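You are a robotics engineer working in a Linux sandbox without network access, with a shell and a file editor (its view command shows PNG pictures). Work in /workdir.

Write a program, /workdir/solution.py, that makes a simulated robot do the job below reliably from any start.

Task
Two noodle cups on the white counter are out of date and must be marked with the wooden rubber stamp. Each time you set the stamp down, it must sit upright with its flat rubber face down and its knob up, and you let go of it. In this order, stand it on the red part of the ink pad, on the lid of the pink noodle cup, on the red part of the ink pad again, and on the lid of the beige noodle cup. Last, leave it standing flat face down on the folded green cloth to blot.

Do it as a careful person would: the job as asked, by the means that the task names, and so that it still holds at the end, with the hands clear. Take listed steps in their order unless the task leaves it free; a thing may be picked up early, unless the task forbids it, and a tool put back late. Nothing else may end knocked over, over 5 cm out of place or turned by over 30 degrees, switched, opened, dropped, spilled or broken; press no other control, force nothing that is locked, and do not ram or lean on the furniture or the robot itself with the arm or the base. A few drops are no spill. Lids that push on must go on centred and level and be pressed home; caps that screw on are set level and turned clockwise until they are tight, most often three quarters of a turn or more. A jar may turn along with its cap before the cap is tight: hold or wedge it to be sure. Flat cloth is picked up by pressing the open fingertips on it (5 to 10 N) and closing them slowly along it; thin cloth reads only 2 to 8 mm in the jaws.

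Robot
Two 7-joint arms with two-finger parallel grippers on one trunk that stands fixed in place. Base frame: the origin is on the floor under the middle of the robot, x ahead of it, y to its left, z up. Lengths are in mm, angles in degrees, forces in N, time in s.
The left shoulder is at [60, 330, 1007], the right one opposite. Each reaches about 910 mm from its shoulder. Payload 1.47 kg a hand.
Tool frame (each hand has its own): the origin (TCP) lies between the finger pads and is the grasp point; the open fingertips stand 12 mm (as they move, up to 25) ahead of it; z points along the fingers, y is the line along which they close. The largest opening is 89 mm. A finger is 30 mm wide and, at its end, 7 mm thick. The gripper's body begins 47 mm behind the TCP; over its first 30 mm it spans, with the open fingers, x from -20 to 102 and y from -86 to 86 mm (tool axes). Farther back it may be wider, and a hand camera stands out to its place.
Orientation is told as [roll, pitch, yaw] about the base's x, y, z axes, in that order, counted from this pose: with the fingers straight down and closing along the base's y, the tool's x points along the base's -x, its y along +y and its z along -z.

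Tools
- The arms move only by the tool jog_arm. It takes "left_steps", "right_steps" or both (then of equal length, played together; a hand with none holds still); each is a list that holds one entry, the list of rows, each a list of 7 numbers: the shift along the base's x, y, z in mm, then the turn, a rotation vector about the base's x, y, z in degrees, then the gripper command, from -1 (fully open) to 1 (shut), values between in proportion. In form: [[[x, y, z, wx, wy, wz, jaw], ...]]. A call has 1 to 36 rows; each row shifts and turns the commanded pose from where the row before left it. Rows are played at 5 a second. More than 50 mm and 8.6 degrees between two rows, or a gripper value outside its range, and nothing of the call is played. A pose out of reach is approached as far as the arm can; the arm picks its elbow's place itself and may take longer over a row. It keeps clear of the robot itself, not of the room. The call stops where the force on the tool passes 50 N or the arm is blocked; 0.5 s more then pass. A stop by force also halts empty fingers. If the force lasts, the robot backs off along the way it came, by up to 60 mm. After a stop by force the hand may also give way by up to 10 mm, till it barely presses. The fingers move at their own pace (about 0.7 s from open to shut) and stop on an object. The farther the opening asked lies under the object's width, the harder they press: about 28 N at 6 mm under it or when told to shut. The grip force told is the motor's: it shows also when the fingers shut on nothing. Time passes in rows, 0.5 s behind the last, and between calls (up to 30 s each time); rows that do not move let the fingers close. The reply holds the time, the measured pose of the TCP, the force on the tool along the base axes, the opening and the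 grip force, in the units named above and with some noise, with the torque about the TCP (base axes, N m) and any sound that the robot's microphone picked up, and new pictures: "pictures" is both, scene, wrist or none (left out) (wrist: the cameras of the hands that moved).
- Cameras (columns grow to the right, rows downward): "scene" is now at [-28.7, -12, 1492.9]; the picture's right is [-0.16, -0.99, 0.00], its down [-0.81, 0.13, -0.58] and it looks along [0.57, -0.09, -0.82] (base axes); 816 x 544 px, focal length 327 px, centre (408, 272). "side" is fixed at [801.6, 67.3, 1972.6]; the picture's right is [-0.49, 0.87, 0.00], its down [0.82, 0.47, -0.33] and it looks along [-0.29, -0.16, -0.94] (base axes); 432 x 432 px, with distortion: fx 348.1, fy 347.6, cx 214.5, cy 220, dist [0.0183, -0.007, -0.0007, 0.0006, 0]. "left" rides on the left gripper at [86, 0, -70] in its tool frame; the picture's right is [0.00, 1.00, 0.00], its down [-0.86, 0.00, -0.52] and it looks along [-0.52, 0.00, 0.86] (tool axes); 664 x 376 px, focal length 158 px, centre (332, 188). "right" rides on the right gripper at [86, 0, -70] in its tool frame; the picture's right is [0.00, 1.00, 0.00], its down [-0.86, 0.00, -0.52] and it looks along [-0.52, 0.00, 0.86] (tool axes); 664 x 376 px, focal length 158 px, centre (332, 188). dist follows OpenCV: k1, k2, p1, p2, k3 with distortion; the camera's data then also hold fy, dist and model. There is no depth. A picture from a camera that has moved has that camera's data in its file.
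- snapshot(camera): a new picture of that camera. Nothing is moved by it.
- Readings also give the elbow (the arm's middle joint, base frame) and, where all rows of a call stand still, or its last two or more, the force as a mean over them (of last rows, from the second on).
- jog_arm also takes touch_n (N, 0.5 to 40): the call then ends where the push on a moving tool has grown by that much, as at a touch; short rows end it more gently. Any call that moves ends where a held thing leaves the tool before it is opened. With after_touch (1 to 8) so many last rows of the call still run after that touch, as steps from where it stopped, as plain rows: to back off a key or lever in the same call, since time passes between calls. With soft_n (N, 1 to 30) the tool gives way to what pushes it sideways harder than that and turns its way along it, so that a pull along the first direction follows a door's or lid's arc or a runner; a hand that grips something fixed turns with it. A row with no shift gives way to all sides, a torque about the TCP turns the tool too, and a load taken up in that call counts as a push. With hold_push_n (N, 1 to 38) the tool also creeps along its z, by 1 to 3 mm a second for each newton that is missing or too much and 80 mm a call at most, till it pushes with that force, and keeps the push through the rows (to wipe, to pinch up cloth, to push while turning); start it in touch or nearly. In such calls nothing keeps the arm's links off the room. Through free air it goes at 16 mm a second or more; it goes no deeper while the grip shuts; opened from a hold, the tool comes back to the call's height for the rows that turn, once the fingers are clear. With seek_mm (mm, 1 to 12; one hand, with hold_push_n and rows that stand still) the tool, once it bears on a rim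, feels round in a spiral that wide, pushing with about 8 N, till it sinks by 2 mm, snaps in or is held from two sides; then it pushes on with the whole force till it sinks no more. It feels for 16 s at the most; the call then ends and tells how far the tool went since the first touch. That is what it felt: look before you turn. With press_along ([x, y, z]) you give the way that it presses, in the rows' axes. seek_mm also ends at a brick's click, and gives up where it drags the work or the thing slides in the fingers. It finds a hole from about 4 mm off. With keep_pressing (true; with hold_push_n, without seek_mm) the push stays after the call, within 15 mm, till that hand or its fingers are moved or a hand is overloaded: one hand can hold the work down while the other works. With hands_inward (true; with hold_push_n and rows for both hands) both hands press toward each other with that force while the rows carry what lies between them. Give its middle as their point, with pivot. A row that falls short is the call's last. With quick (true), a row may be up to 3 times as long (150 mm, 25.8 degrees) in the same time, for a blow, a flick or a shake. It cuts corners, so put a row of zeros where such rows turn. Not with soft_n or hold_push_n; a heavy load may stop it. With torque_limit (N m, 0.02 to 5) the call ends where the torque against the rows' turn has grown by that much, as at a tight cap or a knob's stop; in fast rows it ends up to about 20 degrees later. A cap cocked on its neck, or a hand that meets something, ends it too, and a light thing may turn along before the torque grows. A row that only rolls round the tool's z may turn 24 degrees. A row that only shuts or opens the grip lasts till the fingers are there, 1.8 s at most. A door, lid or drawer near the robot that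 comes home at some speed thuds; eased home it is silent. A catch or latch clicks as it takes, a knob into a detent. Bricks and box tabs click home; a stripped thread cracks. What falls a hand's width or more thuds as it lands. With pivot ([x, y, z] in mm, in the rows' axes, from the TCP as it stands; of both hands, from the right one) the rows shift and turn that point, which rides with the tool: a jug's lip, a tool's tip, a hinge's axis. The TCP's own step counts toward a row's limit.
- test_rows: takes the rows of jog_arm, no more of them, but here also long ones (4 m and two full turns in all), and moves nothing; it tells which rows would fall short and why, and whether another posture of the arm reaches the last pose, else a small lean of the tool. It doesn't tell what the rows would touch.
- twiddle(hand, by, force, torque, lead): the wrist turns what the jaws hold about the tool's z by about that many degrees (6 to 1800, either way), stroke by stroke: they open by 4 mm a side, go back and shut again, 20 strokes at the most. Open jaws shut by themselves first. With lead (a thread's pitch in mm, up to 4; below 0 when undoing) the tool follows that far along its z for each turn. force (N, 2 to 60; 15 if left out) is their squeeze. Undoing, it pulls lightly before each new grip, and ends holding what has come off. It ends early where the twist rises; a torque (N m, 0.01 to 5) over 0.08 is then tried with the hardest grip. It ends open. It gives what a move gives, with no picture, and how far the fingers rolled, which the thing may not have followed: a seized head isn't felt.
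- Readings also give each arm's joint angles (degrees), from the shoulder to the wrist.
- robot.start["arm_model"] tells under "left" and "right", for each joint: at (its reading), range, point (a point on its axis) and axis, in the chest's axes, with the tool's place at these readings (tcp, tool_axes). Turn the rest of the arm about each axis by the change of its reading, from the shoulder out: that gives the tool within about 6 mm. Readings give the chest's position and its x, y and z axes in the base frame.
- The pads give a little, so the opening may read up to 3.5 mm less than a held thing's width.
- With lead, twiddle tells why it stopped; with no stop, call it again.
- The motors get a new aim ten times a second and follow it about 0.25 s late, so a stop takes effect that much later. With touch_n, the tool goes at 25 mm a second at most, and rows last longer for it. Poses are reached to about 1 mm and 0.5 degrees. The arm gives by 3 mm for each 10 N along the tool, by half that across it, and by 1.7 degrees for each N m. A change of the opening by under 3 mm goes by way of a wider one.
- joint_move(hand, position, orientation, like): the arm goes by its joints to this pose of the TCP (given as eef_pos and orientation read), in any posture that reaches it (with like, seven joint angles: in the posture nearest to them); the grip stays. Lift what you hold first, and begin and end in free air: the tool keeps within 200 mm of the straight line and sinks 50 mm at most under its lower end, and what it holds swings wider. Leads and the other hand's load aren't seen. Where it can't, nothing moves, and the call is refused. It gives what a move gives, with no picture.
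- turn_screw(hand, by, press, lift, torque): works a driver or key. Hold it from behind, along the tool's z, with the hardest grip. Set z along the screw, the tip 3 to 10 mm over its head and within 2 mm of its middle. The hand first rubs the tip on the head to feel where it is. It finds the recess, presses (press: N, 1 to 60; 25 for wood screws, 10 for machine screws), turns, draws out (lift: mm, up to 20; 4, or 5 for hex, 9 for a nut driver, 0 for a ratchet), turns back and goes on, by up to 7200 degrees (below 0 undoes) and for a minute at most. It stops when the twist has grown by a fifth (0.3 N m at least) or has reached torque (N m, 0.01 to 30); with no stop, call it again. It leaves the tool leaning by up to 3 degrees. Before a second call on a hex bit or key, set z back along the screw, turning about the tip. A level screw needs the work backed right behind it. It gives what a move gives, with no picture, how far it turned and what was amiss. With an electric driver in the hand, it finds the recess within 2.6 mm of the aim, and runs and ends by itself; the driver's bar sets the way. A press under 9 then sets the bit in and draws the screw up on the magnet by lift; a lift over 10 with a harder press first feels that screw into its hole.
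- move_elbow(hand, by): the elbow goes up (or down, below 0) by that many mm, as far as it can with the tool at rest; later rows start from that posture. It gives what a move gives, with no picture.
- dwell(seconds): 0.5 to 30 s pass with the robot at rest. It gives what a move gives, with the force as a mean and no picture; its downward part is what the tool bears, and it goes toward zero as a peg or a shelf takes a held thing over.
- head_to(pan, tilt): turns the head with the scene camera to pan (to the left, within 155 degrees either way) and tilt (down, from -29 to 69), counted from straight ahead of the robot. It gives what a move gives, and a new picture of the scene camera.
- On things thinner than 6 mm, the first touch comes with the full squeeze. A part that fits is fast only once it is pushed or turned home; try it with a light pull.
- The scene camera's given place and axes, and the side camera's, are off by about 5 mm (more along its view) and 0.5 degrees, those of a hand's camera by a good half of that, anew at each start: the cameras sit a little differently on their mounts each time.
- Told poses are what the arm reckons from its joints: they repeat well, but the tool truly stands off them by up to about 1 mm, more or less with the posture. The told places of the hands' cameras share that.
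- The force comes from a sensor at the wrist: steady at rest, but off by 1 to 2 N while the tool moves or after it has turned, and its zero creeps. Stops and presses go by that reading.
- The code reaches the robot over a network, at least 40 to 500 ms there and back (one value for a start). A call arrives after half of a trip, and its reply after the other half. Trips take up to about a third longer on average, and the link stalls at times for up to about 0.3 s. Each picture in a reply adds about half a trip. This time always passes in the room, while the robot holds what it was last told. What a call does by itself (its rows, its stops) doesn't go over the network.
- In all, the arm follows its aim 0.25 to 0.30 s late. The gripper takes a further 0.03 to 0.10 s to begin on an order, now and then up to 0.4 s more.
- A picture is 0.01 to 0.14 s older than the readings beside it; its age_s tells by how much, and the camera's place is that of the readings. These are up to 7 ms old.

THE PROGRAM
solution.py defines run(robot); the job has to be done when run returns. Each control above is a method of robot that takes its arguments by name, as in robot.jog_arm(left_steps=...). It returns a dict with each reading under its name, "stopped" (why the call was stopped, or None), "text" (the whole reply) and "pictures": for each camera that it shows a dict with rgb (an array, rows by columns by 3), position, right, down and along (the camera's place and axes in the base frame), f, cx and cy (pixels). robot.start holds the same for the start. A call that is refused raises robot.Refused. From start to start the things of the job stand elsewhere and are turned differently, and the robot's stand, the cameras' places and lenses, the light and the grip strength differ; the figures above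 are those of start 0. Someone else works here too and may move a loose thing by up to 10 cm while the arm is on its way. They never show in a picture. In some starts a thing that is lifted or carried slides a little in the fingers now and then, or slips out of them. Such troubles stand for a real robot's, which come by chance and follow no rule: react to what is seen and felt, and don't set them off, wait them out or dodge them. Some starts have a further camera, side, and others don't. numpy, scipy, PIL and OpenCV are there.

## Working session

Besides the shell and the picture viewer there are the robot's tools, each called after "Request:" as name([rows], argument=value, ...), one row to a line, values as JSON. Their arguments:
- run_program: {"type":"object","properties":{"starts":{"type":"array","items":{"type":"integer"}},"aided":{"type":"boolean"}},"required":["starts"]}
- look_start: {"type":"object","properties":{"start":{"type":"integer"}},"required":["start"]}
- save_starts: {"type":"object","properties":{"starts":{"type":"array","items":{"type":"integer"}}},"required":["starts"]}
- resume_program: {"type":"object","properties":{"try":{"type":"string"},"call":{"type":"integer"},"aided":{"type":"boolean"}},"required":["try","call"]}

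Start 0 reads:
time_s: 0.0
left_eef_pos: [381.0, 90.3, 1193.9]
left_orientation: [0.1, 0.0, 0.0]
left_wrist_force: [0.0, 0.0, 0.0]
left_torque: [0.0, 0.0, 0.0]
left_gripper_width: 88.9
left_finger_force: 0.0
left_joint angles: [41.2, -10.0, -3.7, 89.9, -0.8, 100.1, -142.6]
left_elbow: [63.2, 331.9, 1305.1]
right_eef_pos: [339.9, -194.2, 1197.2]
right_orientation: [0.0, -0.1, 0.0]
right_wrist_force: [0.0, 0.0, 0.0]
right_torque: [0.0, 0.0, 0.0]
right_gripper_width: 88.9
right_finger_force: 0.1
right_joint angles: [69.9, -31.4, -26.7, 102.9, -14.1, 105.1, -137.1]
right_elbow: [43.1, -444.0, 1281.9]
chest position: [-0.0, -0.0, 1006.8]
chest axes: [[1.0, -0.0002, 0.0], [0.0002, 1.0, 0.0], [0.0, 0.0, 1.0]]
head pan, tilt: [-9.3, 54.9]
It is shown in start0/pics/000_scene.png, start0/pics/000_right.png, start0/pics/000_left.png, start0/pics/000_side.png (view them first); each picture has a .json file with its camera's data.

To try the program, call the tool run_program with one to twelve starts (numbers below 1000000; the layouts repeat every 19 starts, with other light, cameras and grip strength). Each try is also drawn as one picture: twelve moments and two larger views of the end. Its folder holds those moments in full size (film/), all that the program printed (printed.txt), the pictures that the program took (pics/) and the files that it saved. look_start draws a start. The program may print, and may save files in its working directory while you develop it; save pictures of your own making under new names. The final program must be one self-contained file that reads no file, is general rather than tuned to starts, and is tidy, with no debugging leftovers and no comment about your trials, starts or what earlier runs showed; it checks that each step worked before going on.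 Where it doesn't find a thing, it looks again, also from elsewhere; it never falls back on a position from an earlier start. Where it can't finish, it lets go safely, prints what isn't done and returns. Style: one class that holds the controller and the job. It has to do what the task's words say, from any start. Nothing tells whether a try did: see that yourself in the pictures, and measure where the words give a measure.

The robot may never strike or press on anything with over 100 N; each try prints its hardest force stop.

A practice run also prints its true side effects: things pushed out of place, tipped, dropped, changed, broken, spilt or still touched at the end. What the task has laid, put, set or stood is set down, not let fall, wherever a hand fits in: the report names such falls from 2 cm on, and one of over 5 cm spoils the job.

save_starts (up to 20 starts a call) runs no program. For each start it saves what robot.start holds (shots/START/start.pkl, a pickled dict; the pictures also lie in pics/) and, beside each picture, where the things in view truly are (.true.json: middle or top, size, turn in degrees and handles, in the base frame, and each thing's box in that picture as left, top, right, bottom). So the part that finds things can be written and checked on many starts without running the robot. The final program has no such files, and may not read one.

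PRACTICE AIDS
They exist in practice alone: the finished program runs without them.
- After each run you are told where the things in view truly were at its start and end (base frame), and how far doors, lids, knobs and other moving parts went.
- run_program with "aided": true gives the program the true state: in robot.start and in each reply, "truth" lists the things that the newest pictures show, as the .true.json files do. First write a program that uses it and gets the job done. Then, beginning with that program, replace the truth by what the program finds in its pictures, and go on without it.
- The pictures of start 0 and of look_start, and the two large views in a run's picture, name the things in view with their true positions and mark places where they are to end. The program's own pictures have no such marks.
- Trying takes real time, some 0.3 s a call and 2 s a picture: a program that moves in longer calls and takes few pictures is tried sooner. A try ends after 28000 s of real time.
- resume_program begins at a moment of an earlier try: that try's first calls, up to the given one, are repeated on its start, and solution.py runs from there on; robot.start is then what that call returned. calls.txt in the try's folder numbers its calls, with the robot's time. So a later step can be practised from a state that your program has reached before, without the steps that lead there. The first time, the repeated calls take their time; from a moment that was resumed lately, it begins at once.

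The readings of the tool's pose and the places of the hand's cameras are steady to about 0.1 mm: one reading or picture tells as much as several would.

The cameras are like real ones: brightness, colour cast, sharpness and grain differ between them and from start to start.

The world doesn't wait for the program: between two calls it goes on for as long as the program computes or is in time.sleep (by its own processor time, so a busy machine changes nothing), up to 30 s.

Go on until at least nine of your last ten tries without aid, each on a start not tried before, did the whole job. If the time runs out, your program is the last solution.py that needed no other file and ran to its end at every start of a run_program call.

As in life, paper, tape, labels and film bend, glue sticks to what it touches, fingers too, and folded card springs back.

```bash
cd /workdir; ls -laR . | head -50; cat start0/pics/*.json; nproc; free -g; python3 -V; python3 -c "import cv2, scipy, numpy; print(cv2.__version__, scipy.__version__, numpy.__version__)"
```

```text
.:
total 16
drwxr-xr-x  4 agent agent 4096 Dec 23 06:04 .
drwxr-xr-x 22 root  root  4096 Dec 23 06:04 ..
drwxr-xr-x  2 agent agent 4096 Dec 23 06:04 pics
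drwxr-xr-x  3 agent agent 4096 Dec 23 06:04 start0

./pics:
total 8
drwxr-xr-x 2 agent agent 4096 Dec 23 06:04 .
drwxr-xr-x 4 agent agent 4096 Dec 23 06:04 ..

./start0:
total 12
drwxr-xr-x 3 agent agent 4096 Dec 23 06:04 .
drwxr-xr-x 4 agent agent 4096 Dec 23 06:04 ..
drwxr-xr-x 2 agent agent 4096 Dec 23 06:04 pics

./start0/pics:
total 1716
drwxr-xr-x 2 agent agent   4096 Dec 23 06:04 .
drwxr-xr-x 3 agent agent   4096 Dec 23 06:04 ..
-rw-r--r-- 1 agent agent    192 Jan  1  1970 000_left.json
-rw-r--r-- 1 agent agent 385986 Jan  1  1970 000_left.png
-rw-r--r-- 1 agent agent    193 Jan  1  1970 000_right.json
-rw-r--r-- 1 agent agent 388771 Jan  1  1970 000_right.png
-rw-r--r-- 1 agent agent    196 Jan  1  1970 000_scene.json
-rw-r--r-- 1 agent agent 680924 Jan  1  1970 000_scene.png
-rw-r--r-- 1 agent agent    272 Jan  1  1970 000_side.json
-rw-r--r-- 1 agent agent 266664 Jan  1  1970 000_side.png
{"position": [295.8, 89.4, 1263.0], "right": [0.0007, 1.0, 0.0024], "down": [0.8553, -0.0019, 0.5182], "along": [0.5182, 0.0016, -0.8553], "f": 158.0, "cx": 332.0, "cy": 188.0, "age_s": 0.031}{"position": [254.1, -194.6, 1267.1], "right": [0.0006, 1.0, 0.0009], "down": [0.8548, -0.001, 0.5189], "along": [0.5189, 0.0005, -0.8548], "f": 158.0, "cx": 332.0, "cy": 188.0, "age_s": 0.022}{"position": [-28.7, -12.0, 1492.9], "right": [-0.161, -0.9869, 0.0], "down": [-0.8072, 0.1317, -0.5755], "along": [0.5679, -0.0927, -0.8178], "f": 326.7, "cx": 408.0, "cy": 272.0, "age_s": 0.014}{"position": [801.6, 67.3, 1972.6], "right": [-0.4925, 0.8703, 0.0], "down": [0.8219, 0.4651, -0.3289], "along": [-0.2863, -0.162, -0.9444], "f": 348.1, "cx": 214.5, "cy": 220.0, "fy": 347.6, "dist": [0.0183, -0.007, -0.0007, 0.0006, 0], "model": "radial", "age_s": 0.108}2
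               total        used        free      shared  buff/cache   available
Mem:               3           0           3           0           0           3
Swap:              0           0           0
Python 3.13.15
4.12.0 1.16.1 2.3.5
```

View /workdir/start0/pics/000_scene.png

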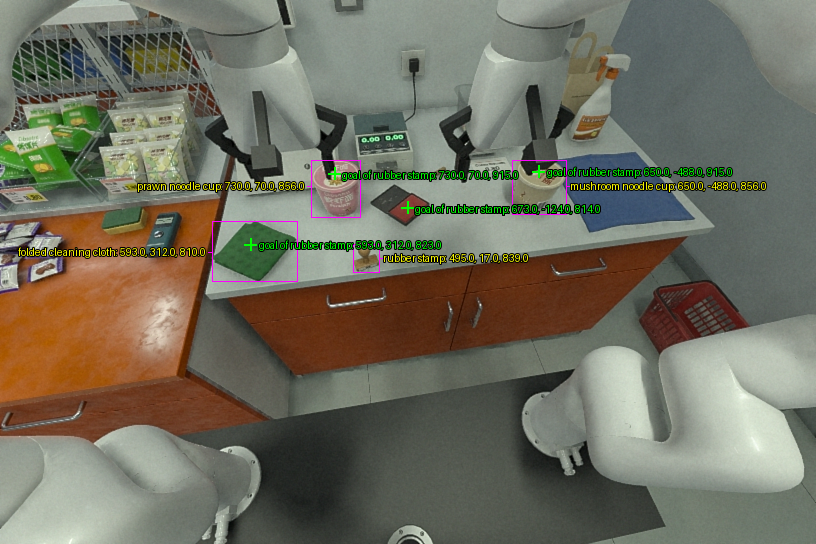

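View /workdir/start0/pics/000_right.png

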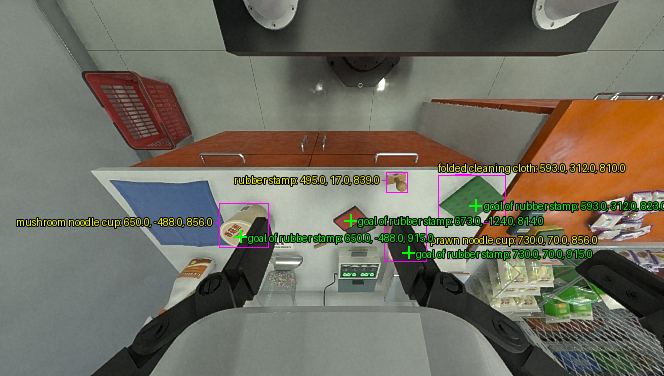

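View /workdir/start0/pics/000_left.png

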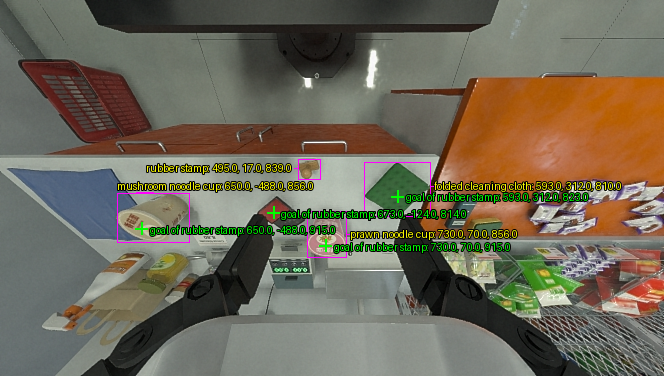

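View /workdir/start0/pics/000_side.png

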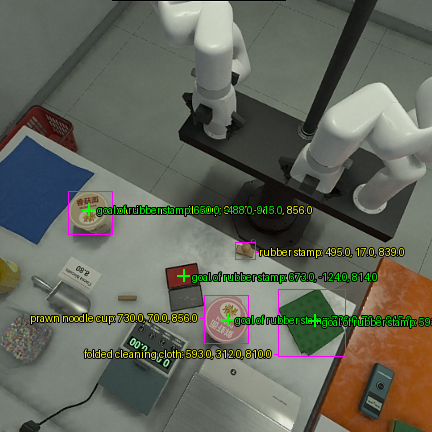

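Request:
save_starts(starts=[0,1,2,3,4,5,6,7,8,9,10,11,12,13,14,15,16,17,18])

```text
shots/0: start.pkl, pics/000_scene.true.json, pics/000_right.true.json, pics/000_left.true.json, pics/000_side.true.json
shots/1: start.pkl, pics/000_scene.true.json, pics/000_right.true.json, pics/000_left.true.json, pics/000_side.true.json
shots/2: start.pkl, pics/000_scene.true.json, pics/000_right.true.json, pics/000_left.true.json, pics/000_side.true.json
shots/3: start.pkl, pics/000_scene.true.json, pics/000_right.true.json, pics/000_left.true.json, pics/000_side.true.json
shots/4: start.pkl, pics/000_scene.true.json, pics/000_right.true.json, pics/000_left.true.json, pics/000_side.true.json
shots/5: start.pkl, pics/000_scene.true.json, pics/000_right.true.json, pics/000_left.true.json, pics/000_side.true.json
shots/6: start.pkl, pics/000_scene.true.json, pics/000_right.true.json, pics/000_left.true.json, pics/000_side.true.json
shots/7: start.pkl, pics/000_scene.true.json, pics/000_right.true.json, pics/000_left.true.json, pics/000_side.true.json
shots/8: start.pkl, pics/000_scene.true.json, pics/000_right.true.json, pics/000_left.true.json, pics/000_side.true.json
shots/9: start.pkl, pics/000_scene.true.json, pics/000_right.true.json, pics/000_left.true.json, pics/000_side.true.json
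shots/10: start.pkl, pics/000_scene.true.json, pics/000_right.true.json, pics/000_left.true.json, pics/000_side.true.json
shots/11: start.pkl, pics/000_scene.true.json, pics/000_right.true.json, pics/000_left.true.json, pics/000_side.true.json
shots/12: start.pkl, pics/000_scene.true.json, pics/000_right.true.json, pics/000_left.true.json, pics/000_side.true.json
shots/13: start.pkl, pics/000_scene.true.json, pics/000_right.true.json, pics/000_left.true.json, pics/000_side.true.json
shots/14: start.pkl, pics/000_scene.true.json, pics/000_right.true.json, pics/000_left.true.json, pics/000_side.true.json
shots/15: start.pkl, pics/000_scene.true.json, pics/000_right.true.json, pics/000_left.true.json, pics/000_side.true.json
shots/16: start.pkl, pics/000_scene.true.json, pics/000_right.true.json, pics/000_left.true.json, pics/000_side.true.json
shots/17: start.pkl, pics/000_scene.true.json, pics/000_right.true.json, pics/000_left.true.json, pics/000_side.true.json
shots/18: start.pkl, pics/000_scene.true.json, pics/000_right.true.json, pics/000_left.true.json, pics/000_side.true.json
```

```bash
cd /workdir; ls -R shots/0; cat shots/0/pics/000_scene.true.json; echo; python3 -c "
import pickle
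s=pickle.load(open('shots/0/start.pkl','rb'))
for k,v in s.items():
    if k=='pictures':
        for c,p in v.items(): print(c,{a:(b.shape if hasattr(b,'shape') and b.ndim>1 else b) for a,b in p.items()})
    else: print(k,':',v)
"
```

```text
shots/0:
pics
start.pkl

shots/0/pics:
000_left.json
000_left.png
000_left.true.json
000_right.json
000_right.png
000_right.true.json
000_scene.json
000_scene.png
000_scene.true.json
000_side.json
000_side.png
000_side.true.json
{"time_s": 0.0, "things": [{"name": "rubber stamp", "centre": [495.0, 17.0, 839.0], "size": [62.0, 32.0, 78.0], "yaw": -78.0, "tilt": 0, "foot_top_z": [800.0, 878.0], "handles": [[495.0, 17.0, 861.0]], "box": [353, 244, 379, 272]}, {"name": "ink pad", "top": [673.0, -124.0, 814.0], "size": [96.0, 58.0], "yaw": -50.0}, {"name": "prawn noodle cup", "centre": [730.0, 70.0, 856.0], "size": [132.0, 132.0, 112.0], "yaw": -90.0, "tilt": 0, "foot_top_z": [800.0, 912.0], "box": [311, 160, 360, 217]}, {"name": "mushroom noodle cup", "centre": [650.0, -488.0, 856.0], "size": [132.0, 132.0, 112.0], "yaw": 131.0, "tilt": 0, "foot_top_z": [800.0, 912.0], "box": [512, 160, 566, 214]}, {"name": "folded cleaning cloth", "centre": [593.0, 312.0, 810.0], "size": [161.0, 168.0, 20.0], "yaw": 146.0, "tilt": 0, "foot_top_z": [799.0, 821.0], "box": [212, 221, 297, 281]}]}
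stopped : None
text : time_s: 0.0
left_eef_pos: [381.0, 90.3, 1193.9]
left_orientation: [0.1, 0.0, 0.0]
left_wrist_force: [0.0, 0.0, 0.0]
left_torque: [0.0, 0.0, 0.0]
left_gripper_width: 88.9
left_finger_force: 0.0
left_joint angles: [41.2, -10.0, -3.7, 89.9, -0.8, 100.1, -142.6]
left_elbow: [63.2, 331.9, 1305.1]
right_eef_pos: [339.9, -194.2, 1197.2]
right_orientation: [0.0, -0.1, 0.0]
right_wrist_force: [0.0, 0.0, 0.0]
right_torque: [0.0, 0.0, 0.0]
right_gripper_width: 88.9
right_finger_force: 0.1
right_joint angles: [69.9, -31.4, -26.7, 102.9, -14.1, 105.1, -137.1]
right_elbow: [43.1, -444.0, 1281.9]
chest position: [-0.0, -0.0, 1006.8]
chest axes: [[1.0, -0.0002, 0.0], [0.0002, 1.0, 0.0], [0.0, 0.0, 1.0]]
head pan, tilt: [-9.3, 54.9]
time_s : 0.0
left_eef_pos : [381.0, 90.3, 1193.9]
left_orientation : [0.1, 0.0, 0.0]
left_wrist_force : [0.0, 0.0, 0.0]
left_torque : [0.0, 0.0, 0.0]
left_gripper_width : 88.9
left_finger_force : 0.0
left_joint angles : [41.2, -10.0, -3.7, 89.9, -0.8, 100.1, -142.6]
left_elbow : [63.2, 331.9, 1305.1]
right_eef_pos : [339.9, -194.2, 1197.2]
right_orientation : [0.0, -0.1, 0.0]
right_wrist_force : [0.0, 0.0, 0.0]
right_torque : [0.0, 0.0, 0.0]
right_gripper_width : 88.9
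right_finger_force : 0.1
right_joint angles : [69.9, -31.4, -26.7, 102.9, -14.1, 105.1, -137.1]
right_elbow : [43.1, -444.0, 1281.9]
chest position : [-0.0, -0.0, 1006.8]
chest axes : [[1.0, -0.0002, 0.0], [0.0002, 1.0, 0.0], [0.0, 0.0, 1.0]]
head pan, tilt : [-9.3, 54.9]
scene {'position': array([ -28.7,  -12. , 1492.9]), 'right': array([-0.161 , -0.9869,  0.    ]), 'down': array([-0.8072,  0.1317, -0.5755]), 'along': array([ 0.5679, -0.0927, -0.8178]), 'f': 326.7, 'cx': 408.0, 'cy': 272.0, 'age_s': 0.014, 'rgb': (544, 816, 3)}
right {'position': array([ 254.1, -194.6, 1267.1]), 'right': array([6.e-04, 1.e+00, 9.e-04]), 'down': array([ 0.8548, -0.001 ,  0.5189]), 'along': array([ 5.189e-01,  5.000e-04, -8.548e-01]), 'f': 158.0, 'cx': 332.0, 'cy': 188.0, 'age_s': 0.022, 'rgb': (376, 664, 3)}
left {'position': array([ 295.8,   89.4, 1263. ]), 'right': array([7.0e-04, 1.0e+00, 2.4e-03]), 'down': array([ 0.8553, -0.0019,  0.5182]), 'along': array([ 0.5182,  0.0016, -0.8553]), 'f': 158.0, 'cx': 332.0, 'cy': 188.0, 'age_s': 0.031, 'rgb': (376, 664, 3)}
side {'position': array([ 801.6,   67.3, 1972.6]), 'right': array([-0.4925,  0.8703,  0.    ]), 'down': array([ 0.8219,  0.4651, -0.3289]), 'along': array([-0.2863, -0.162 , -0.9444]), 'f': 348.1, 'cx': 214.5, 'cy': 220.0, 'fy': 347.6, 'dist': array([ 0.0183, -0.007 , -0.0007,  0.0006,  0.    ]), 'model': 'radial', 'age_s': 0.108, 'rgb': (432, 432, 3)}
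arm_model : {'left': {'at': [41.16, -9.96, -3.67, 89.9, -0.76, 100.11, -142.58], 'range': [[-175.0, 175.0], [-116.0, 118.0], [-175.0, 175.0], [-3.0, 181.0], [-175.0, 175.0], [-95.0, 178.0], [-175.0, 175.0]], 'point': [[60.0, 330.0, 0.0], [60.0, 330.0, 0.0], [21.9, 363.3, 288.6], [62.9, 331.9, 297.6], [320.5, 135.8, 433.7], [320.5, 135.8, 433.7], [380.9, 89.9, 336.6]], 'axis': [[0.0, 0.0, -1.0], [0.6582, 0.7528, 0.0], [0.1302, -0.1138, -0.9849], [0.6093, 0.7928, -0.0111], [-0.7819, 0.5985, -0.1744], [0.6075, 0.7943, 0.002], [-0.0003, -0.0023, 1.0]], 'slides': [False, False, False, False, False, False, False], 'tcp': [381.0, 90.2, 186.8], 'tool_axes': [[-1.0, -0.0001, -0.0003], [-0.0001, 1.0, 0.0023], [0.0003, 0.0023, -1.0]]}, 'right': {'at': [69.93, -31.4, -26.71, 102.93, -14.06, 105.15, -137.11], 'range': [[-175.0, 175.0], [-116.0, 118.0], [-175.0, 175.0], [-3.0, 181.0], [-175.0, 175.0], [-95.0, 178.0], [-175.0, 175.0]], 'point': [[60.0, -330.0, 0.0], [60.0, -330.0, 0.0], [7.6, -473.4, 250.1], [43.5, -443.9, 274.5], [283.9, -246.1, 437.0], [283.9, -246.1, 437.0], [339.6, -194.2, 340.1]], 'axis': [[0.0, 0.0, 1.0], [-0.9393, 0.3432, 0.0], [-0.1788, -0.4894, 0.8535], [-0.7073, 0.667, 0.2342], [0.7066, 0.6571, 0.2626], [-0.681, 0.7323, -0.0003], [0.0012, 0.0007, -1.0]], 'slides': [False, False, False, False, False, False, False], 'tcp': [339.8, -194.1, 190.3], 'tool_axes': [[-1.0, -0.0004, -0.0012], [-0.0004, 1.0, 0.0007], [0.0012, 0.0007, -1.0]]}}
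```

```bash
cd /workdir; python3 -c "
import pickle,json,glob
for i in range(19):
    s=pickle.load(open(f'shots/{i}/start.pkl','rb'))
    print('==',i,list(s['pictures']),s['left_eef_pos'],s['left_orientation'],s['right_eef_pos'],s['right_orientation'],s['head pan, tilt'], s['chest position'])
    th={}
    for f in glob.glob(f'shots/{i}/pics/*.true.json'):
        for t in json.load(open(f))['things']: th[t['name']]=t
    for n,t in sorted(th.items()): print('   ',n,t.get('centre',t.get('top')),t['size'],t['yaw'],t.get('tilt'),t.get('foot_top_z'),t.get('handles'))
    for c,p in s['pictures'].items(): print('       ',c,p['rgb'].shape,p['f'],p['position'],p.get('dist'))
"
```

```text
== 0 ['scene', 'right', 'left', 'side'] [381.0, 90.3, 1193.9] [0.1, 0.0, 0.0] [339.9, -194.2, 1197.2] [0.0, -0.1, 0.0] [-9.3, 54.9] [-0.0, -0.0, 1006.8]
    folded cleaning cloth [593.0, 312.0, 810.0] [161.0, 168.0, 20.0] 146.0 0 [799.0, 821.0] None
    ink pad [673.0, -124.0, 814.0] [96.0, 58.0] -50.0 None None None
    mushroom noodle cup [650.0, -488.0, 856.0] [132.0, 132.0, 112.0] 131.0 0 [800.0, 912.0] None
    prawn noodle cup [730.0, 70.0, 856.0] [132.0, 132.0, 112.0] -90.0 0 [800.0, 912.0] None
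    rubber stamp [495.0, 17.0, 839.0] [62.0, 32.0, 78.0] -78.0 0 [800.0, 878.0] [[495.0, 17.0, 861.0]]
        scene (544, 816, 3) 326.7 [ -28.7  -12.  1492.9] None
        right (376, 664, 3) 158.0 [ 254.1 -194.6 1267.1] None
        left (376, 664, 3) 158.0 [ 295.8   89.4 1263. ] None
        side (432, 432, 3) 348.1 [ 801.6   67.3 1972.6] [ 0.0183 -0.007  -0.0007  0.0006  0.    ]
== 1 ['scene', 'right', 'left', 'side'] [369.5, 129.8, 1163.9] [0.0, 0.0, 0.0] [360.0, -154.0, 1180.2] [0.0, 0.0, 0.0] [-5.2, 41.2] [-0.1, 0.0, 1007.1]
    folded cleaning cloth [665.0, 257.0, 810.0] [161.0, 168.0, 20.0] -153.0 0 [799.0, 821.0] None
    ink pad [714.0, -145.0, 814.0] [96.0, 58.0] -86.0 None None None
    mushroom noodle cup [736.0, -309.0, 856.0] [132.0, 132.0, 112.0] -118.0 0 [800.0, 912.0] None
    prawn noodle cup [716.0, 35.0, 856.0] [132.0, 132.0, 112.0] -178.0 0 [800.0, 912.0] None
    rubber stamp [602.0, -30.0, 839.0] [62.0, 32.0, 78.0] 119.0 0 [800.0, 878.0] [[602.0, -30.0, 861.0]]
        scene (544, 816, 3) 401.3 [ -15.5   -7.9 1512.2] None
        right (376, 664, 3) 158.0 [ 273.4 -154.7 1250.1] None
        left (376, 664, 3) 158.0 [ 282.5  129.  1233.1] None
        side (432, 432, 3) 461.8 [ 872.8  -92.4 1875.9] [ 0.0183 -0.007  -0.0007  0.0006  0.    ]
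== 2 ['scene', 'right', 'left', 'side'] [364.3, 142.0, 1148.8] [0.0, 0.0, -0.2] [366.2, -140.4, 1123.6] [0.0, -0.2, 0.1] [-2.8, 47.8] [-0.0, -0.2, 1006.9]
    folded cleaning cloth [708.0, 318.0, 810.0] [161.0, 168.0, 20.0] -162.0 0 [799.0, 821.0] None
    ink pad [752.0, -146.0, 814.0] [96.0, 58.0] 67.0 None None None
    mushroom noodle cup [660.0, -358.0, 856.0] [132.0, 132.0, 112.0] 110.0 0 [800.0, 912.0] None
    prawn noodle cup [768.0, 44.0, 856.0] [132.0, 132.0, 112.0] 87.0 0 [800.0, 912.0] None
    rubber stamp [642.0, 79.0, 839.0] [62.0, 32.0, 78.0] -16.0 0 [800.0, 878.0] [[642.0, 79.0, 861.0]]
        scene (544, 816, 3) 308.4 [ -20.7   -4.  1502.6] None
        right (376, 664, 3) 158.0 [ 280.3 -140.1 1193.1] None
        left (376, 664, 3) 158.0 [ 279.3  142.6 1218.3] None
        side (432, 432, 3) 361.8 [ 688.7  304.7 1881.5] [ 0.0183 -0.007  -0.0007  0.0006  0.    ]
== 3 ['scene', 'right', 'left', 'side'] [363.9, 144.8, 1170.2] [0.0, 0.0, 0.0] [327.0, -215.6, 1145.5] [0.0, 0.0, 0.0] [-4.7, 40.0] [0.0, -0.1, 1007.0]
    folded cleaning cloth [741.0, 307.0, 810.0] [161.0, 168.0, 20.0] 152.0 0 [799.0, 821.0] None
    ink pad [584.0, -191.0, 808.0] [110.0, 144.0, 16.0] -131.0 0 [800.0, 816.0] None
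    mushroom noodle cup [687.0, -432.0, 856.0] [132.0, 132.0, 112.0] 87.0 0 [800.0, 912.0] None
    prawn noodle cup [719.0, 36.0, 856.0] [132.0, 132.0, 112.0] 59.0 0 [800.0, 912.0] None
    rubber stamp [749.0, -106.0, 839.0] [62.0, 32.0, 78.0] -161.0 0 [800.0, 878.0] [[749.0, -106.0, 861.0]]
        scene (544, 816, 3) 378.7 [ -14.6   -7.2 1514.1] None
        right (376, 664, 3) 158.0 [ 240.5 -216.6 1215.9] None
        left (376, 664, 3) 158.0 [ 276.9  143.5 1239.4] None
        side (432, 432, 3) 392.2 [ 728.5   70.1 1950.1] [ 0.0183 -0.007  -0.0007  0.0006  0.    ]
== 4 ['scene', 'right', 'left', 'side'] [374.1, 115.4, 1115.8] [0.1, 0.0, 0.0] [345.1, -184.6, 1206.7] [0.2, -0.1, 0.1] [-18.5, 43.8] [-0.0, -0.2, 1007.0]
    folded cleaning cloth [690.0, 185.0, 810.0] [161.0, 168.0, 20.0] -110.0 0 [799.0, 821.0] None
    ink pad [659.0, -209.0, 814.0] [96.0, 58.0] 91.0 None None None
    mushroom noodle cup [649.0, -354.0, 856.0] [132.0, 132.0, 112.0] 82.0 0 [800.0, 912.0] None
    prawn noodle cup [760.0, -33.0, 856.0] [132.0, 132.0, 112.0] 93.0 0 [800.0, 912.0] None
    rubber stamp [653.0, 25.0, 839.0] [62.0, 32.0, 78.0] 80.0 0 [800.0, 878.0] [[653.0, 25.0, 861.0]]
        scene (544, 816, 3) 339.7 [ -21.6  -26.9 1508.2] None
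        right (376, 664, 3) 158.0 [ 257.7 -184.2 1276.5] None
        left (376, 664, 3) 158.0 [ 286.6  116.3 1185.1] None
        side (432, 432, 3) 405.5 [ 538.2 -103.4 1864.6] [ 0.0183 -0.007  -0.0007  0.0006  0.    ]
== 5 ['scene', 'right', 'left', 'side'] [365.2, 141.2, 1157.3] [0.0, 0.0, 0.0] [353.0, -169.4, 1169.4] [0.1, -0.1, -0.1] [7.2, 45.4] [0.0, -0.0, 1006.9]
    folded cleaning cloth [570.0, 333.0, 810.0] [161.0, 168.0, 20.0] 136.0 0 [799.0, 821.0] None
    ink pad [651.0, -165.0, 814.0] [96.0, 58.0] 92.0 None None None
    mushroom noodle cup [597.0, -330.0, 856.0] [132.0, 132.0, 112.0] -147.0 0 [800.0, 912.0] None
    prawn noodle cup [720.0, 45.0, 856.0] [132.0, 132.0, 112.0] -91.0 0 [800.0, 912.0] None
    rubber stamp [603.0, -12.0, 839.0] [62.0, 32.0, 78.0] 124.0 0 [800.0, 878.0] [[603.0, -12.0, 861.0]]
        scene (544, 816, 3) 384.3 [ -19.2   10.6 1505.9] None
        right (376, 664, 3) 158.0 [ 265.9 -169.2 1239.5] None
        left (376, 664, 3) 158.0 [ 278.   141.4 1226.6] None
        side (432, 432, 3) 416.9 [ 894.  -117.  1873.4] [ 0.0183 -0.007  -0.0007  0.0006  0.    ]
== 6 ['scene', 'right', 'left', 'side'] [380.1, 92.7, 1179.9] [-0.1, -0.1, -0.1] [357.6, -159.8, 1102.3] [0.0, 0.0, 0.0] [4.1, 48.1] [0.1, -0.1, 1007.1]
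    folded cleaning cloth [702.0, 251.0, 810.0] [161.0, 168.0, 20.0] 150.0 0 [799.0, 821.0] None
    ink pad [579.0, -184.0, 808.0] [110.0, 144.0, 16.0] -98.0 0 [800.0, 816.0] None
    mushroom noodle cup [677.0, -355.0, 856.0] [132.0, 132.0, 112.0] 110.0 0 [800.0, 912.0] None
    prawn noodle cup [769.0, 27.0, 856.0] [132.0, 132.0, 112.0] -99.0 0 [800.0, 912.0] None
    rubber stamp [614.0, -56.0, 839.0] [62.0, 32.0, 78.0] 132.0 0 [800.0, 878.0] [[614.0, -56.0, 861.0]]
        scene (544, 816, 3) 390.2 [ -21.1    5.8 1502.1] None
        right (376, 664, 3) 158.0 [ 272.2 -159.8 1172.3] None
        left (376, 664, 3) 158.0 [ 295.1   92.7 1249. ] None
        side (432, 432, 3) 405.5 [ 892.4  122.8 1846.3] [ 0.0183 -0.007  -0.0007  0.0006  0.    ]
== 7 ['scene', 'right', 'left', 'side'] [365.2, 140.9, 1156.9] [-0.1, 0.0, 0.1] [393.2, -244.0, 1107.9] [0.0, 0.0, 0.0] [4.8, 50.0] [0.0, -0.1, 1006.9]
    folded cleaning cloth [607.0, 326.0, 810.0] [161.0, 168.0, 20.0] -16.0 0 [799.0, 821.0] None
    ink pad [598.0, -236.0, 808.0] [110.0, 144.0, 16.0] 114.0 0 [800.0, 816.0] None
    mushroom noodle cup [736.0, -470.0, 856.0] [132.0, 132.0, 112.0] 175.0 0 [800.0, 912.0] None
    prawn noodle cup [780.0, 70.0, 856.0] [132.0, 132.0, 112.0] -90.0 0 [800.0, 912.0] None
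    rubber stamp [671.0, 10.0, 839.0] [62.0, 32.0, 78.0] -109.0 0 [800.0, 878.0] [[671.0, 10.0, 861.0]]
        scene (544, 816, 3) 305.0 [ -22.9    6.6 1499.5] None
        right (376, 664, 3) 158.0 [ 306.3 -244.2 1178.1] None
        left (376, 664, 3) 158.0 [ 277.8  141.  1226.1] None
        side (432, 432, 3) 366.3 [ 715.5 -230.4 1978.9] [ 0.0183 -0.007  -0.0007  0.0006  0.    ]
== 8 ['scene', 'right', 'left', 'side'] [332.7, 206.6, 1154.4] [0.0, 0.0, 0.0] [374.1, -117.0, 1172.4] [0.1, 0.0, -0.1] [10.4, 56.2] [0.2, -0.0, 1007.1]
    folded cleaning cloth [603.0, 396.0, 810.0] [161.0, 168.0, 20.0] -105.0 0 [799.0, 821.0] None
    ink pad [574.0, -66.0, 808.0] [110.0, 144.0, 16.0] -98.0 0 [800.0, 816.0] None
    mushroom noodle cup [600.0, -239.0, 856.0] [132.0, 132.0, 112.0] -99.0 0 [800.0, 912.0] None
    prawn noodle cup [709.0, 114.0, 856.0] [132.0, 132.0, 112.0] -166.0 0 [800.0, 912.0] None
    rubber stamp [506.0, 108.0, 839.0] [62.0, 32.0, 78.0] 38.0 0 [800.0, 878.0] [[506.0, 108.0, 861.0]]
        scene (544, 816, 3) 337.7 [ -30.3   13.1 1491.2] None
        right (376, 664, 3) 158.0 [ 287.9 -117.6 1242.2] None
        left (376, 664, 3) 158.0 [ 246.1  205.7 1223.8] None
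        side (432, 432, 3) 380.2 [ 581.1  209.7 1901.5] [ 0.0183 -0.007  -0.0007  0.0006  0.    ]
== 9 ['scene', 'right', 'left', 'side'] [364.2, 144.0, 1191.3] [0.0, 0.0, 0.0] [346.5, -181.3, 1193.0] [0.0, 0.1, 0.0] [-1.7, 37.9] [-0.0, 0.0, 1006.9]
    folded cleaning cloth [690.0, 241.0, 810.0] [161.0, 168.0, 20.0] 110.0 0 [799.0, 821.0] None
    ink pad [699.0, -164.0, 814.0] [96.0, 58.0] 79.0 None None None
    mushroom noodle cup [636.0, -343.0, 856.0] [132.0, 132.0, 112.0] -126.0 0 [800.0, 912.0] None
    prawn noodle cup [758.0, 39.0, 856.0] [132.0, 132.0, 112.0] -176.0 0 [800.0, 912.0] None
    rubber stamp [635.0, 8.0, 839.0] [62.0, 32.0, 78.0] -138.0 0 [800.0, 878.0] [[635.0, 8.0, 861.0]]
        scene (544, 816, 3) 368.2 [ -12.9   -2.7 1517.4] None
        right (376, 664, 3) 158.0 [ 260.4 -180.5 1263.1] None
        left (376, 664, 3) 158.0 [ 278.1  145.4 1260.4] None
        side (432, 432, 3) 417.6 [ 840.7 -129.7 1853.3] [ 0.0183 -0.007  -0.0007  0.0006  0.    ]
== 10 ['scene', 'right', 'left', 'side'] [359.5, 155.8, 1145.3] [0.0, 0.0, 0.0] [358.2, -158.0, 1111.0] [0.0, 0.0, -0.1] [-5.1, 33.8] [-0.0, -0.2, 1007.0]
    folded cleaning cloth [766.0, 253.0, 810.0] [161.0, 168.0, 20.0] -71.0 0 [799.0, 821.0] None
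    ink pad [810.0, -94.0, 814.0] [96.0, 58.0] 83.0 None None None
    mushroom noodle cup [804.0, -403.0, 856.0] [132.0, 132.0, 112.0] 31.0 0 [800.0, 912.0] None
    prawn noodle cup [830.0, 70.0, 856.0] [132.0, 132.0, 112.0] -90.0 0 [800.0, 912.0] None
    rubber stamp [717.0, 100.0, 839.0] [62.0, 32.0, 78.0] -143.0 0 [800.0, 878.0] [[717.0, 100.0, 861.0]]
        scene (544, 816, 3) 349.9 [ -10.7   -8.1 1523.7] None
        right (376, 664, 3) 158.0 [ 271.9 -158.7 1180.9] None
        left (376, 664, 3) 158.0 [ 272.8  154.5 1214.5] None
        side (432, 432, 3) 388.2 [ 680.2  279.1 1905.4] [ 0.0183 -0.007  -0.0007  0.0006  0.    ]
== 11 ['scene', 'right', 'left', 'side'] [377.7, 103.8, 1118.4] [0.0, 0.0, 0.0] [376.2, -270.1, 1132.7] [0.0, 0.0, -0.1] [-5.7, 40.8] [-0.0, 0.1, 1006.9]
    folded cleaning cloth [662.0, 319.0, 810.0] [161.0, 168.0, 20.0] 44.0 0 [799.0, 821.0] None
    ink pad [531.0, -215.0, 808.0] [110.0, 144.0, 16.0] -178.0 0 [800.0, 816.0] None
    mushroom noodle cup [694.0, -516.0, 856.0] [132.0, 132.0, 112.0] -108.0 0 [800.0, 912.0] None
    prawn noodle cup [638.0, 61.0, 856.0] [132.0, 132.0, 112.0] 49.0 0 [800.0, 912.0] None
    rubber stamp [637.0, -96.0, 839.0] [62.0, 32.0, 78.0] 45.0 0 [800.0, 878.0] [[637.0, -96.0, 861.0]]
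        scene (544, 816, 3) 326.6 [ -15.3   -8.7 1512.8] None
        right (376, 664, 3) 158.0 [ 290.8 -269.3 1202.8] None
        left (376, 664, 3) 158.0 [ 292.9  104.4 1187.6] None
        side (432, 432, 3) 361.2 [ 860.5 -213.9 1979.4] [ 0.0183 -0.007  -0.0007  0.0006  0.    ]
== 12 ['scene', 'right', 'left', 'side'] [369.3, 129.7, 1099.6] [-0.1, -0.1, -0.1] [361.2, -151.4, 1163.5] [0.0, 0.0, 0.0] [5.1, 49.7] [-0.1, -0.0, 1007.0]
    folded cleaning cloth [564.0, 323.0, 810.0] [161.0, 168.0, 20.0] -68.0 0 [799.0, 821.0] None
    ink pad [713.0, -78.0, 814.0] [96.0, 58.0] 68.0 None None None
    mushroom noodle cup [564.0, -252.0, 856.0] [132.0, 132.0, 112.0] 110.0 0 [800.0, 912.0] None
    prawn noodle cup [662.0, 111.0, 856.0] [132.0, 132.0, 112.0] 7.0 0 [800.0, 912.0] None
    rubber stamp [514.0, -87.0, 839.0] [62.0, 32.0, 78.0] -26.0 0 [800.0, 878.0] [[514.0, -87.0, 861.0]]
        scene (544, 816, 3) 334.7 [ -22.8    7.  1499.7] None
        right (376, 664, 3) 158.0 [ 275.9 -151.9 1233.7] None
        left (376, 664, 3) 158.0 [ 284.2  128.9 1168.4] None
        side (432, 432, 3) 410.5 [ 664.3   79.4 1877.8] [ 0.0183 -0.007  -0.0007  0.0006  0.    ]
== 13 ['scene', 'right', 'left', 'side'] [357.0, 161.2, 1152.7] [0.0, 0.0, 0.0] [348.1, -179.0, 1139.4] [0.0, 0.0, 0.0] [3.1, 39.8] [0.0, -0.0, 1007.0]
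    folded cleaning cloth [649.0, 338.0, 810.0] [161.0, 168.0, 20.0] 31.0 0 [799.0, 821.0] None
    ink pad [629.0, -95.0, 814.0] [96.0, 58.0] -99.0 None None None
    mushroom noodle cup [654.0, -453.0, 856.0] [132.0, 132.0, 112.0] -94.0 0 [800.0, 912.0] None
    prawn noodle cup [771.0, 113.0, 856.0] [132.0, 132.0, 112.0] -105.0 0 [800.0, 912.0] None
    rubber stamp [615.0, 20.0, 839.0] [62.0, 32.0, 78.0] -49.0 0 [800.0, 878.0] [[615.0, 20.0, 861.0]]
        scene (544, 816, 3) 389.4 [ -14.2    4.7 1514.3] None
        right (376, 664, 3) 158.0 [ 262.  -180.1 1209.5] None
        left (376, 664, 3) 158.0 [ 270.6  159.6 1221.6] None
        side (432, 432, 3) 375.3 [ 755.6  330.9 1907.6] [ 0.0183 -0.007  -0.0007  0.0006  0.    ]
== 14 ['scene', 'right', 'left', 'side'] [362.3, 148.5, 1158.0] [0.0, 0.0, 0.0] [357.5, -158.1, 1126.9] [0.0, 0.0, 0.0] [1.4, 49.3] [-0.0, -0.0, 1006.8]
    folded cleaning cloth [555.0, 384.0, 810.0] [161.0, 168.0, 20.0] 40.0 0 [799.0, 821.0] None
    ink pad [570.0, -51.0, 808.0] [110.0, 144.0, 16.0] -145.0 0 [800.0, 816.0] None
    mushroom noodle cup [593.0, -437.0, 856.0] [132.0, 132.0, 112.0] -8.0 0 [800.0, 912.0] None
    prawn noodle cup [703.0, 145.0, 856.0] [132.0, 132.0, 112.0] -166.0 0 [800.0, 912.0] None
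    rubber stamp [565.0, 111.0, 839.0] [62.0, 32.0, 78.0] 84.0 0 [800.0, 878.0] [[565.0, 111.0, 861.0]]
        scene (544, 816, 3) 358.9 [ -22.1    1.9 1500.5] None
        right (376, 664, 3) 158.0 [ 271.1 -157.  1196.9] None
        left (376, 664, 3) 158.0 [ 276.1  150.1 1226.9] None
        side (432, 432, 3) 348.2 [ 794.7 -312.5 1929.2] [ 0.0183 -0.007  -0.0007  0.0006  0.    ]
== 15 ['scene', 'right', 'left', 'side'] [350.5, 175.6, 1173.9] [0.0, 0.1, 0.0] [378.1, -102.1, 1135.9] [0.0, 0.0, 0.0] [5.3, 47.0] [-0.0, 0.1, 1007.1]
    folded cleaning cloth [633.0, 384.0, 810.0] [161.0, 168.0, 20.0] -45.0 0 [799.0, 821.0] None
    ink pad [699.0, -123.0, 814.0] [96.0, 58.0] 13.0 None None None
    mushroom noodle cup [690.0, -330.0, 856.0] [132.0, 132.0, 112.0] 9.0 0 [800.0, 912.0] None
    prawn noodle cup [711.0, 95.0, 856.0] [132.0, 132.0, 112.0] -90.0 0 [800.0, 912.0] None
    rubber stamp [646.0, 206.0, 839.0] [62.0, 32.0, 78.0] 23.0 0 [800.0, 878.0] [[646.0, 206.0, 861.0]]
        scene (544, 816, 3) 329.6 [ -20.3    7.6 1503.6] None
        right (376, 664, 3) 158.0 [ 291.2 -101.6 1205.7] None
        left (376, 664, 3) 158.0 [ 263.2  176.  1243.4] None
        side (432, 432, 3) 341.6 [ 503.   288.1 1934.4] [ 0.0183 -0.007  -0.0007  0.0006  0.    ]
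== 16 ['scene', 'right', 'left', 'side'] [365.3, 141.0, 1150.8] [0.0, 0.0, 0.0] [366.6, -137.3, 1199.9] [0.0, 0.1, 0.0] [6.8, 43.1] [-0.0, 0.1, 1007.0]
    folded cleaning cloth [660.0, 267.0, 810.0] [161.0, 168.0, 20.0] 90.0 0 [799.0, 821.0] None
    ink pad [525.0, -202.0, 808.0] [110.0, 144.0, 16.0] -2.0 0 [800.0, 816.0] None
    mushroom noodle cup [697.0, -259.0, 856.0] [132.0, 132.0, 112.0] 129.0 0 [800.0, 912.0] None
    prawn noodle cup [730.0, 70.0, 856.0] [132.0, 132.0, 112.0] -90.0 0 [800.0, 912.0] None
    rubber stamp [493.0, 22.0, 839.0] [62.0, 32.0, 78.0] 60.0 0 [800.0, 878.0] [[493.0, 22.0, 861.0]]
        scene (544, 816, 3) 311.7 [ -17.2   10.1 1509.3] None
        right (376, 664, 3) 158.0 [ 280.8 -138.2 1269.7] None
        left (376, 664, 3) 158.0 [ 279.2  139.3 1220.2] None
        side (432, 432, 3) 423.4 [ 680.9 -129.7 1894.6] [ 0.0183 -0.007  -0.0007  0.0006  0.    ]
== 17 ['scene', 'right', 'left', 'side'] [372.2, 121.2, 1116.7] [-0.1, 0.0, -0.1] [363.9, -146.0, 1199.9] [0.0, 0.0, -0.1] [2.6, 32.3] [-0.1, -0.1, 1007.0]
    folded cleaning cloth [670.0, 388.0, 810.0] [161.0, 168.0, 20.0] -10.0 0 [799.0, 821.0] None
    ink pad [752.0, -62.0, 814.0] [96.0, 58.0] -124.0 None None None
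    mushroom noodle cup [714.0, -388.0, 856.0] [132.0, 132.0, 112.0] -179.0 0 [800.0, 912.0] None
    prawn noodle cup [801.0, 120.0, 856.0] [132.0, 132.0, 112.0] -2.0 0 [800.0, 912.0] None
    rubber stamp [607.0, -61.0, 839.0] [62.0, 32.0, 78.0] 174.0 0 [800.0, 878.0] [[607.0, -61.0, 861.0]]
        scene (544, 816, 3) 310.7 [  -9.7    4.2 1526.2] None
        right (376, 664, 3) 158.0 [ 278.6 -145.8 1269.8] None
        left (376, 664, 3) 158.0 [ 287.2  121.1 1185.9] None
        side (432, 432, 3) 379.5 [ 747.2  300.9 1925.2] [ 0.0183 -0.007  -0.0007  0.0006  0.    ]
== 18 ['scene', 'right', 'left', 'side'] [361.4, 150.9, 1163.0] [0.2, -0.1, -0.2] [349.8, -176.2, 1117.8] [0.0, 0.0, 0.0] [1.1, 39.5] [-0.0, -0.1, 1007.1]
    folded cleaning cloth [729.0, 297.0, 810.0] [161.0, 168.0, 20.0] 108.0 0 [799.0, 821.0] None
    ink pad [616.0, -157.0, 808.0] [110.0, 144.0, 16.0] 16.0 0 [800.0, 816.0] None
    mushroom noodle cup [621.0, -376.0, 856.0] [132.0, 132.0, 112.0] -76.0 0 [800.0, 912.0] None
    prawn noodle cup [780.0, 20.0, 856.0] [132.0, 132.0, 112.0] -90.0 0 [800.0, 912.0] None
    rubber stamp [562.0, 71.0, 839.0] [62.0, 32.0, 78.0] -133.0 0 [800.0, 878.0] [[562.0, 71.0, 861.0]]
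        scene (544, 816, 3) 380.6 [ -14.     1.6 1514.8] None
        right (376, 664, 3) 158.0 [ 263.9 -175.6 1188.1] None
        left (376, 664, 3) 158.0 [ 275.9  151.7 1231.8] None
        side (432, 432, 3) 357.1 [ 853.1 -204.2 1870.4] [ 0.0183 -0.007  -0.0007  0.0006  0.    ]
```

```bash
cd /workdir; mkdir -p my; python3 -c "
import pickle,numpy as np,cv2
ims=[]
for i in range(19):
    s=pickle.load(open(f'shots/{i}/start.pkl','rb'))
    im=s['pictures']['scene']['rgb'][:,:,::-1].copy()
    im=cv2.resize(im,(816,544))
    cv2.putText(im,str(i),(10,530),0,1.2,(0,255,255),2)
    ims.append(im)
ims.append(ims[0]*0)
for k in range(5):
    a=ims[4*k:4*k+4]
    cv2.imwrite(f'my/scene{k}.png',np.vstack([np.hstack(a[:2]),np.hstack(a[2:])]))
"
```

```text
(no output)
```

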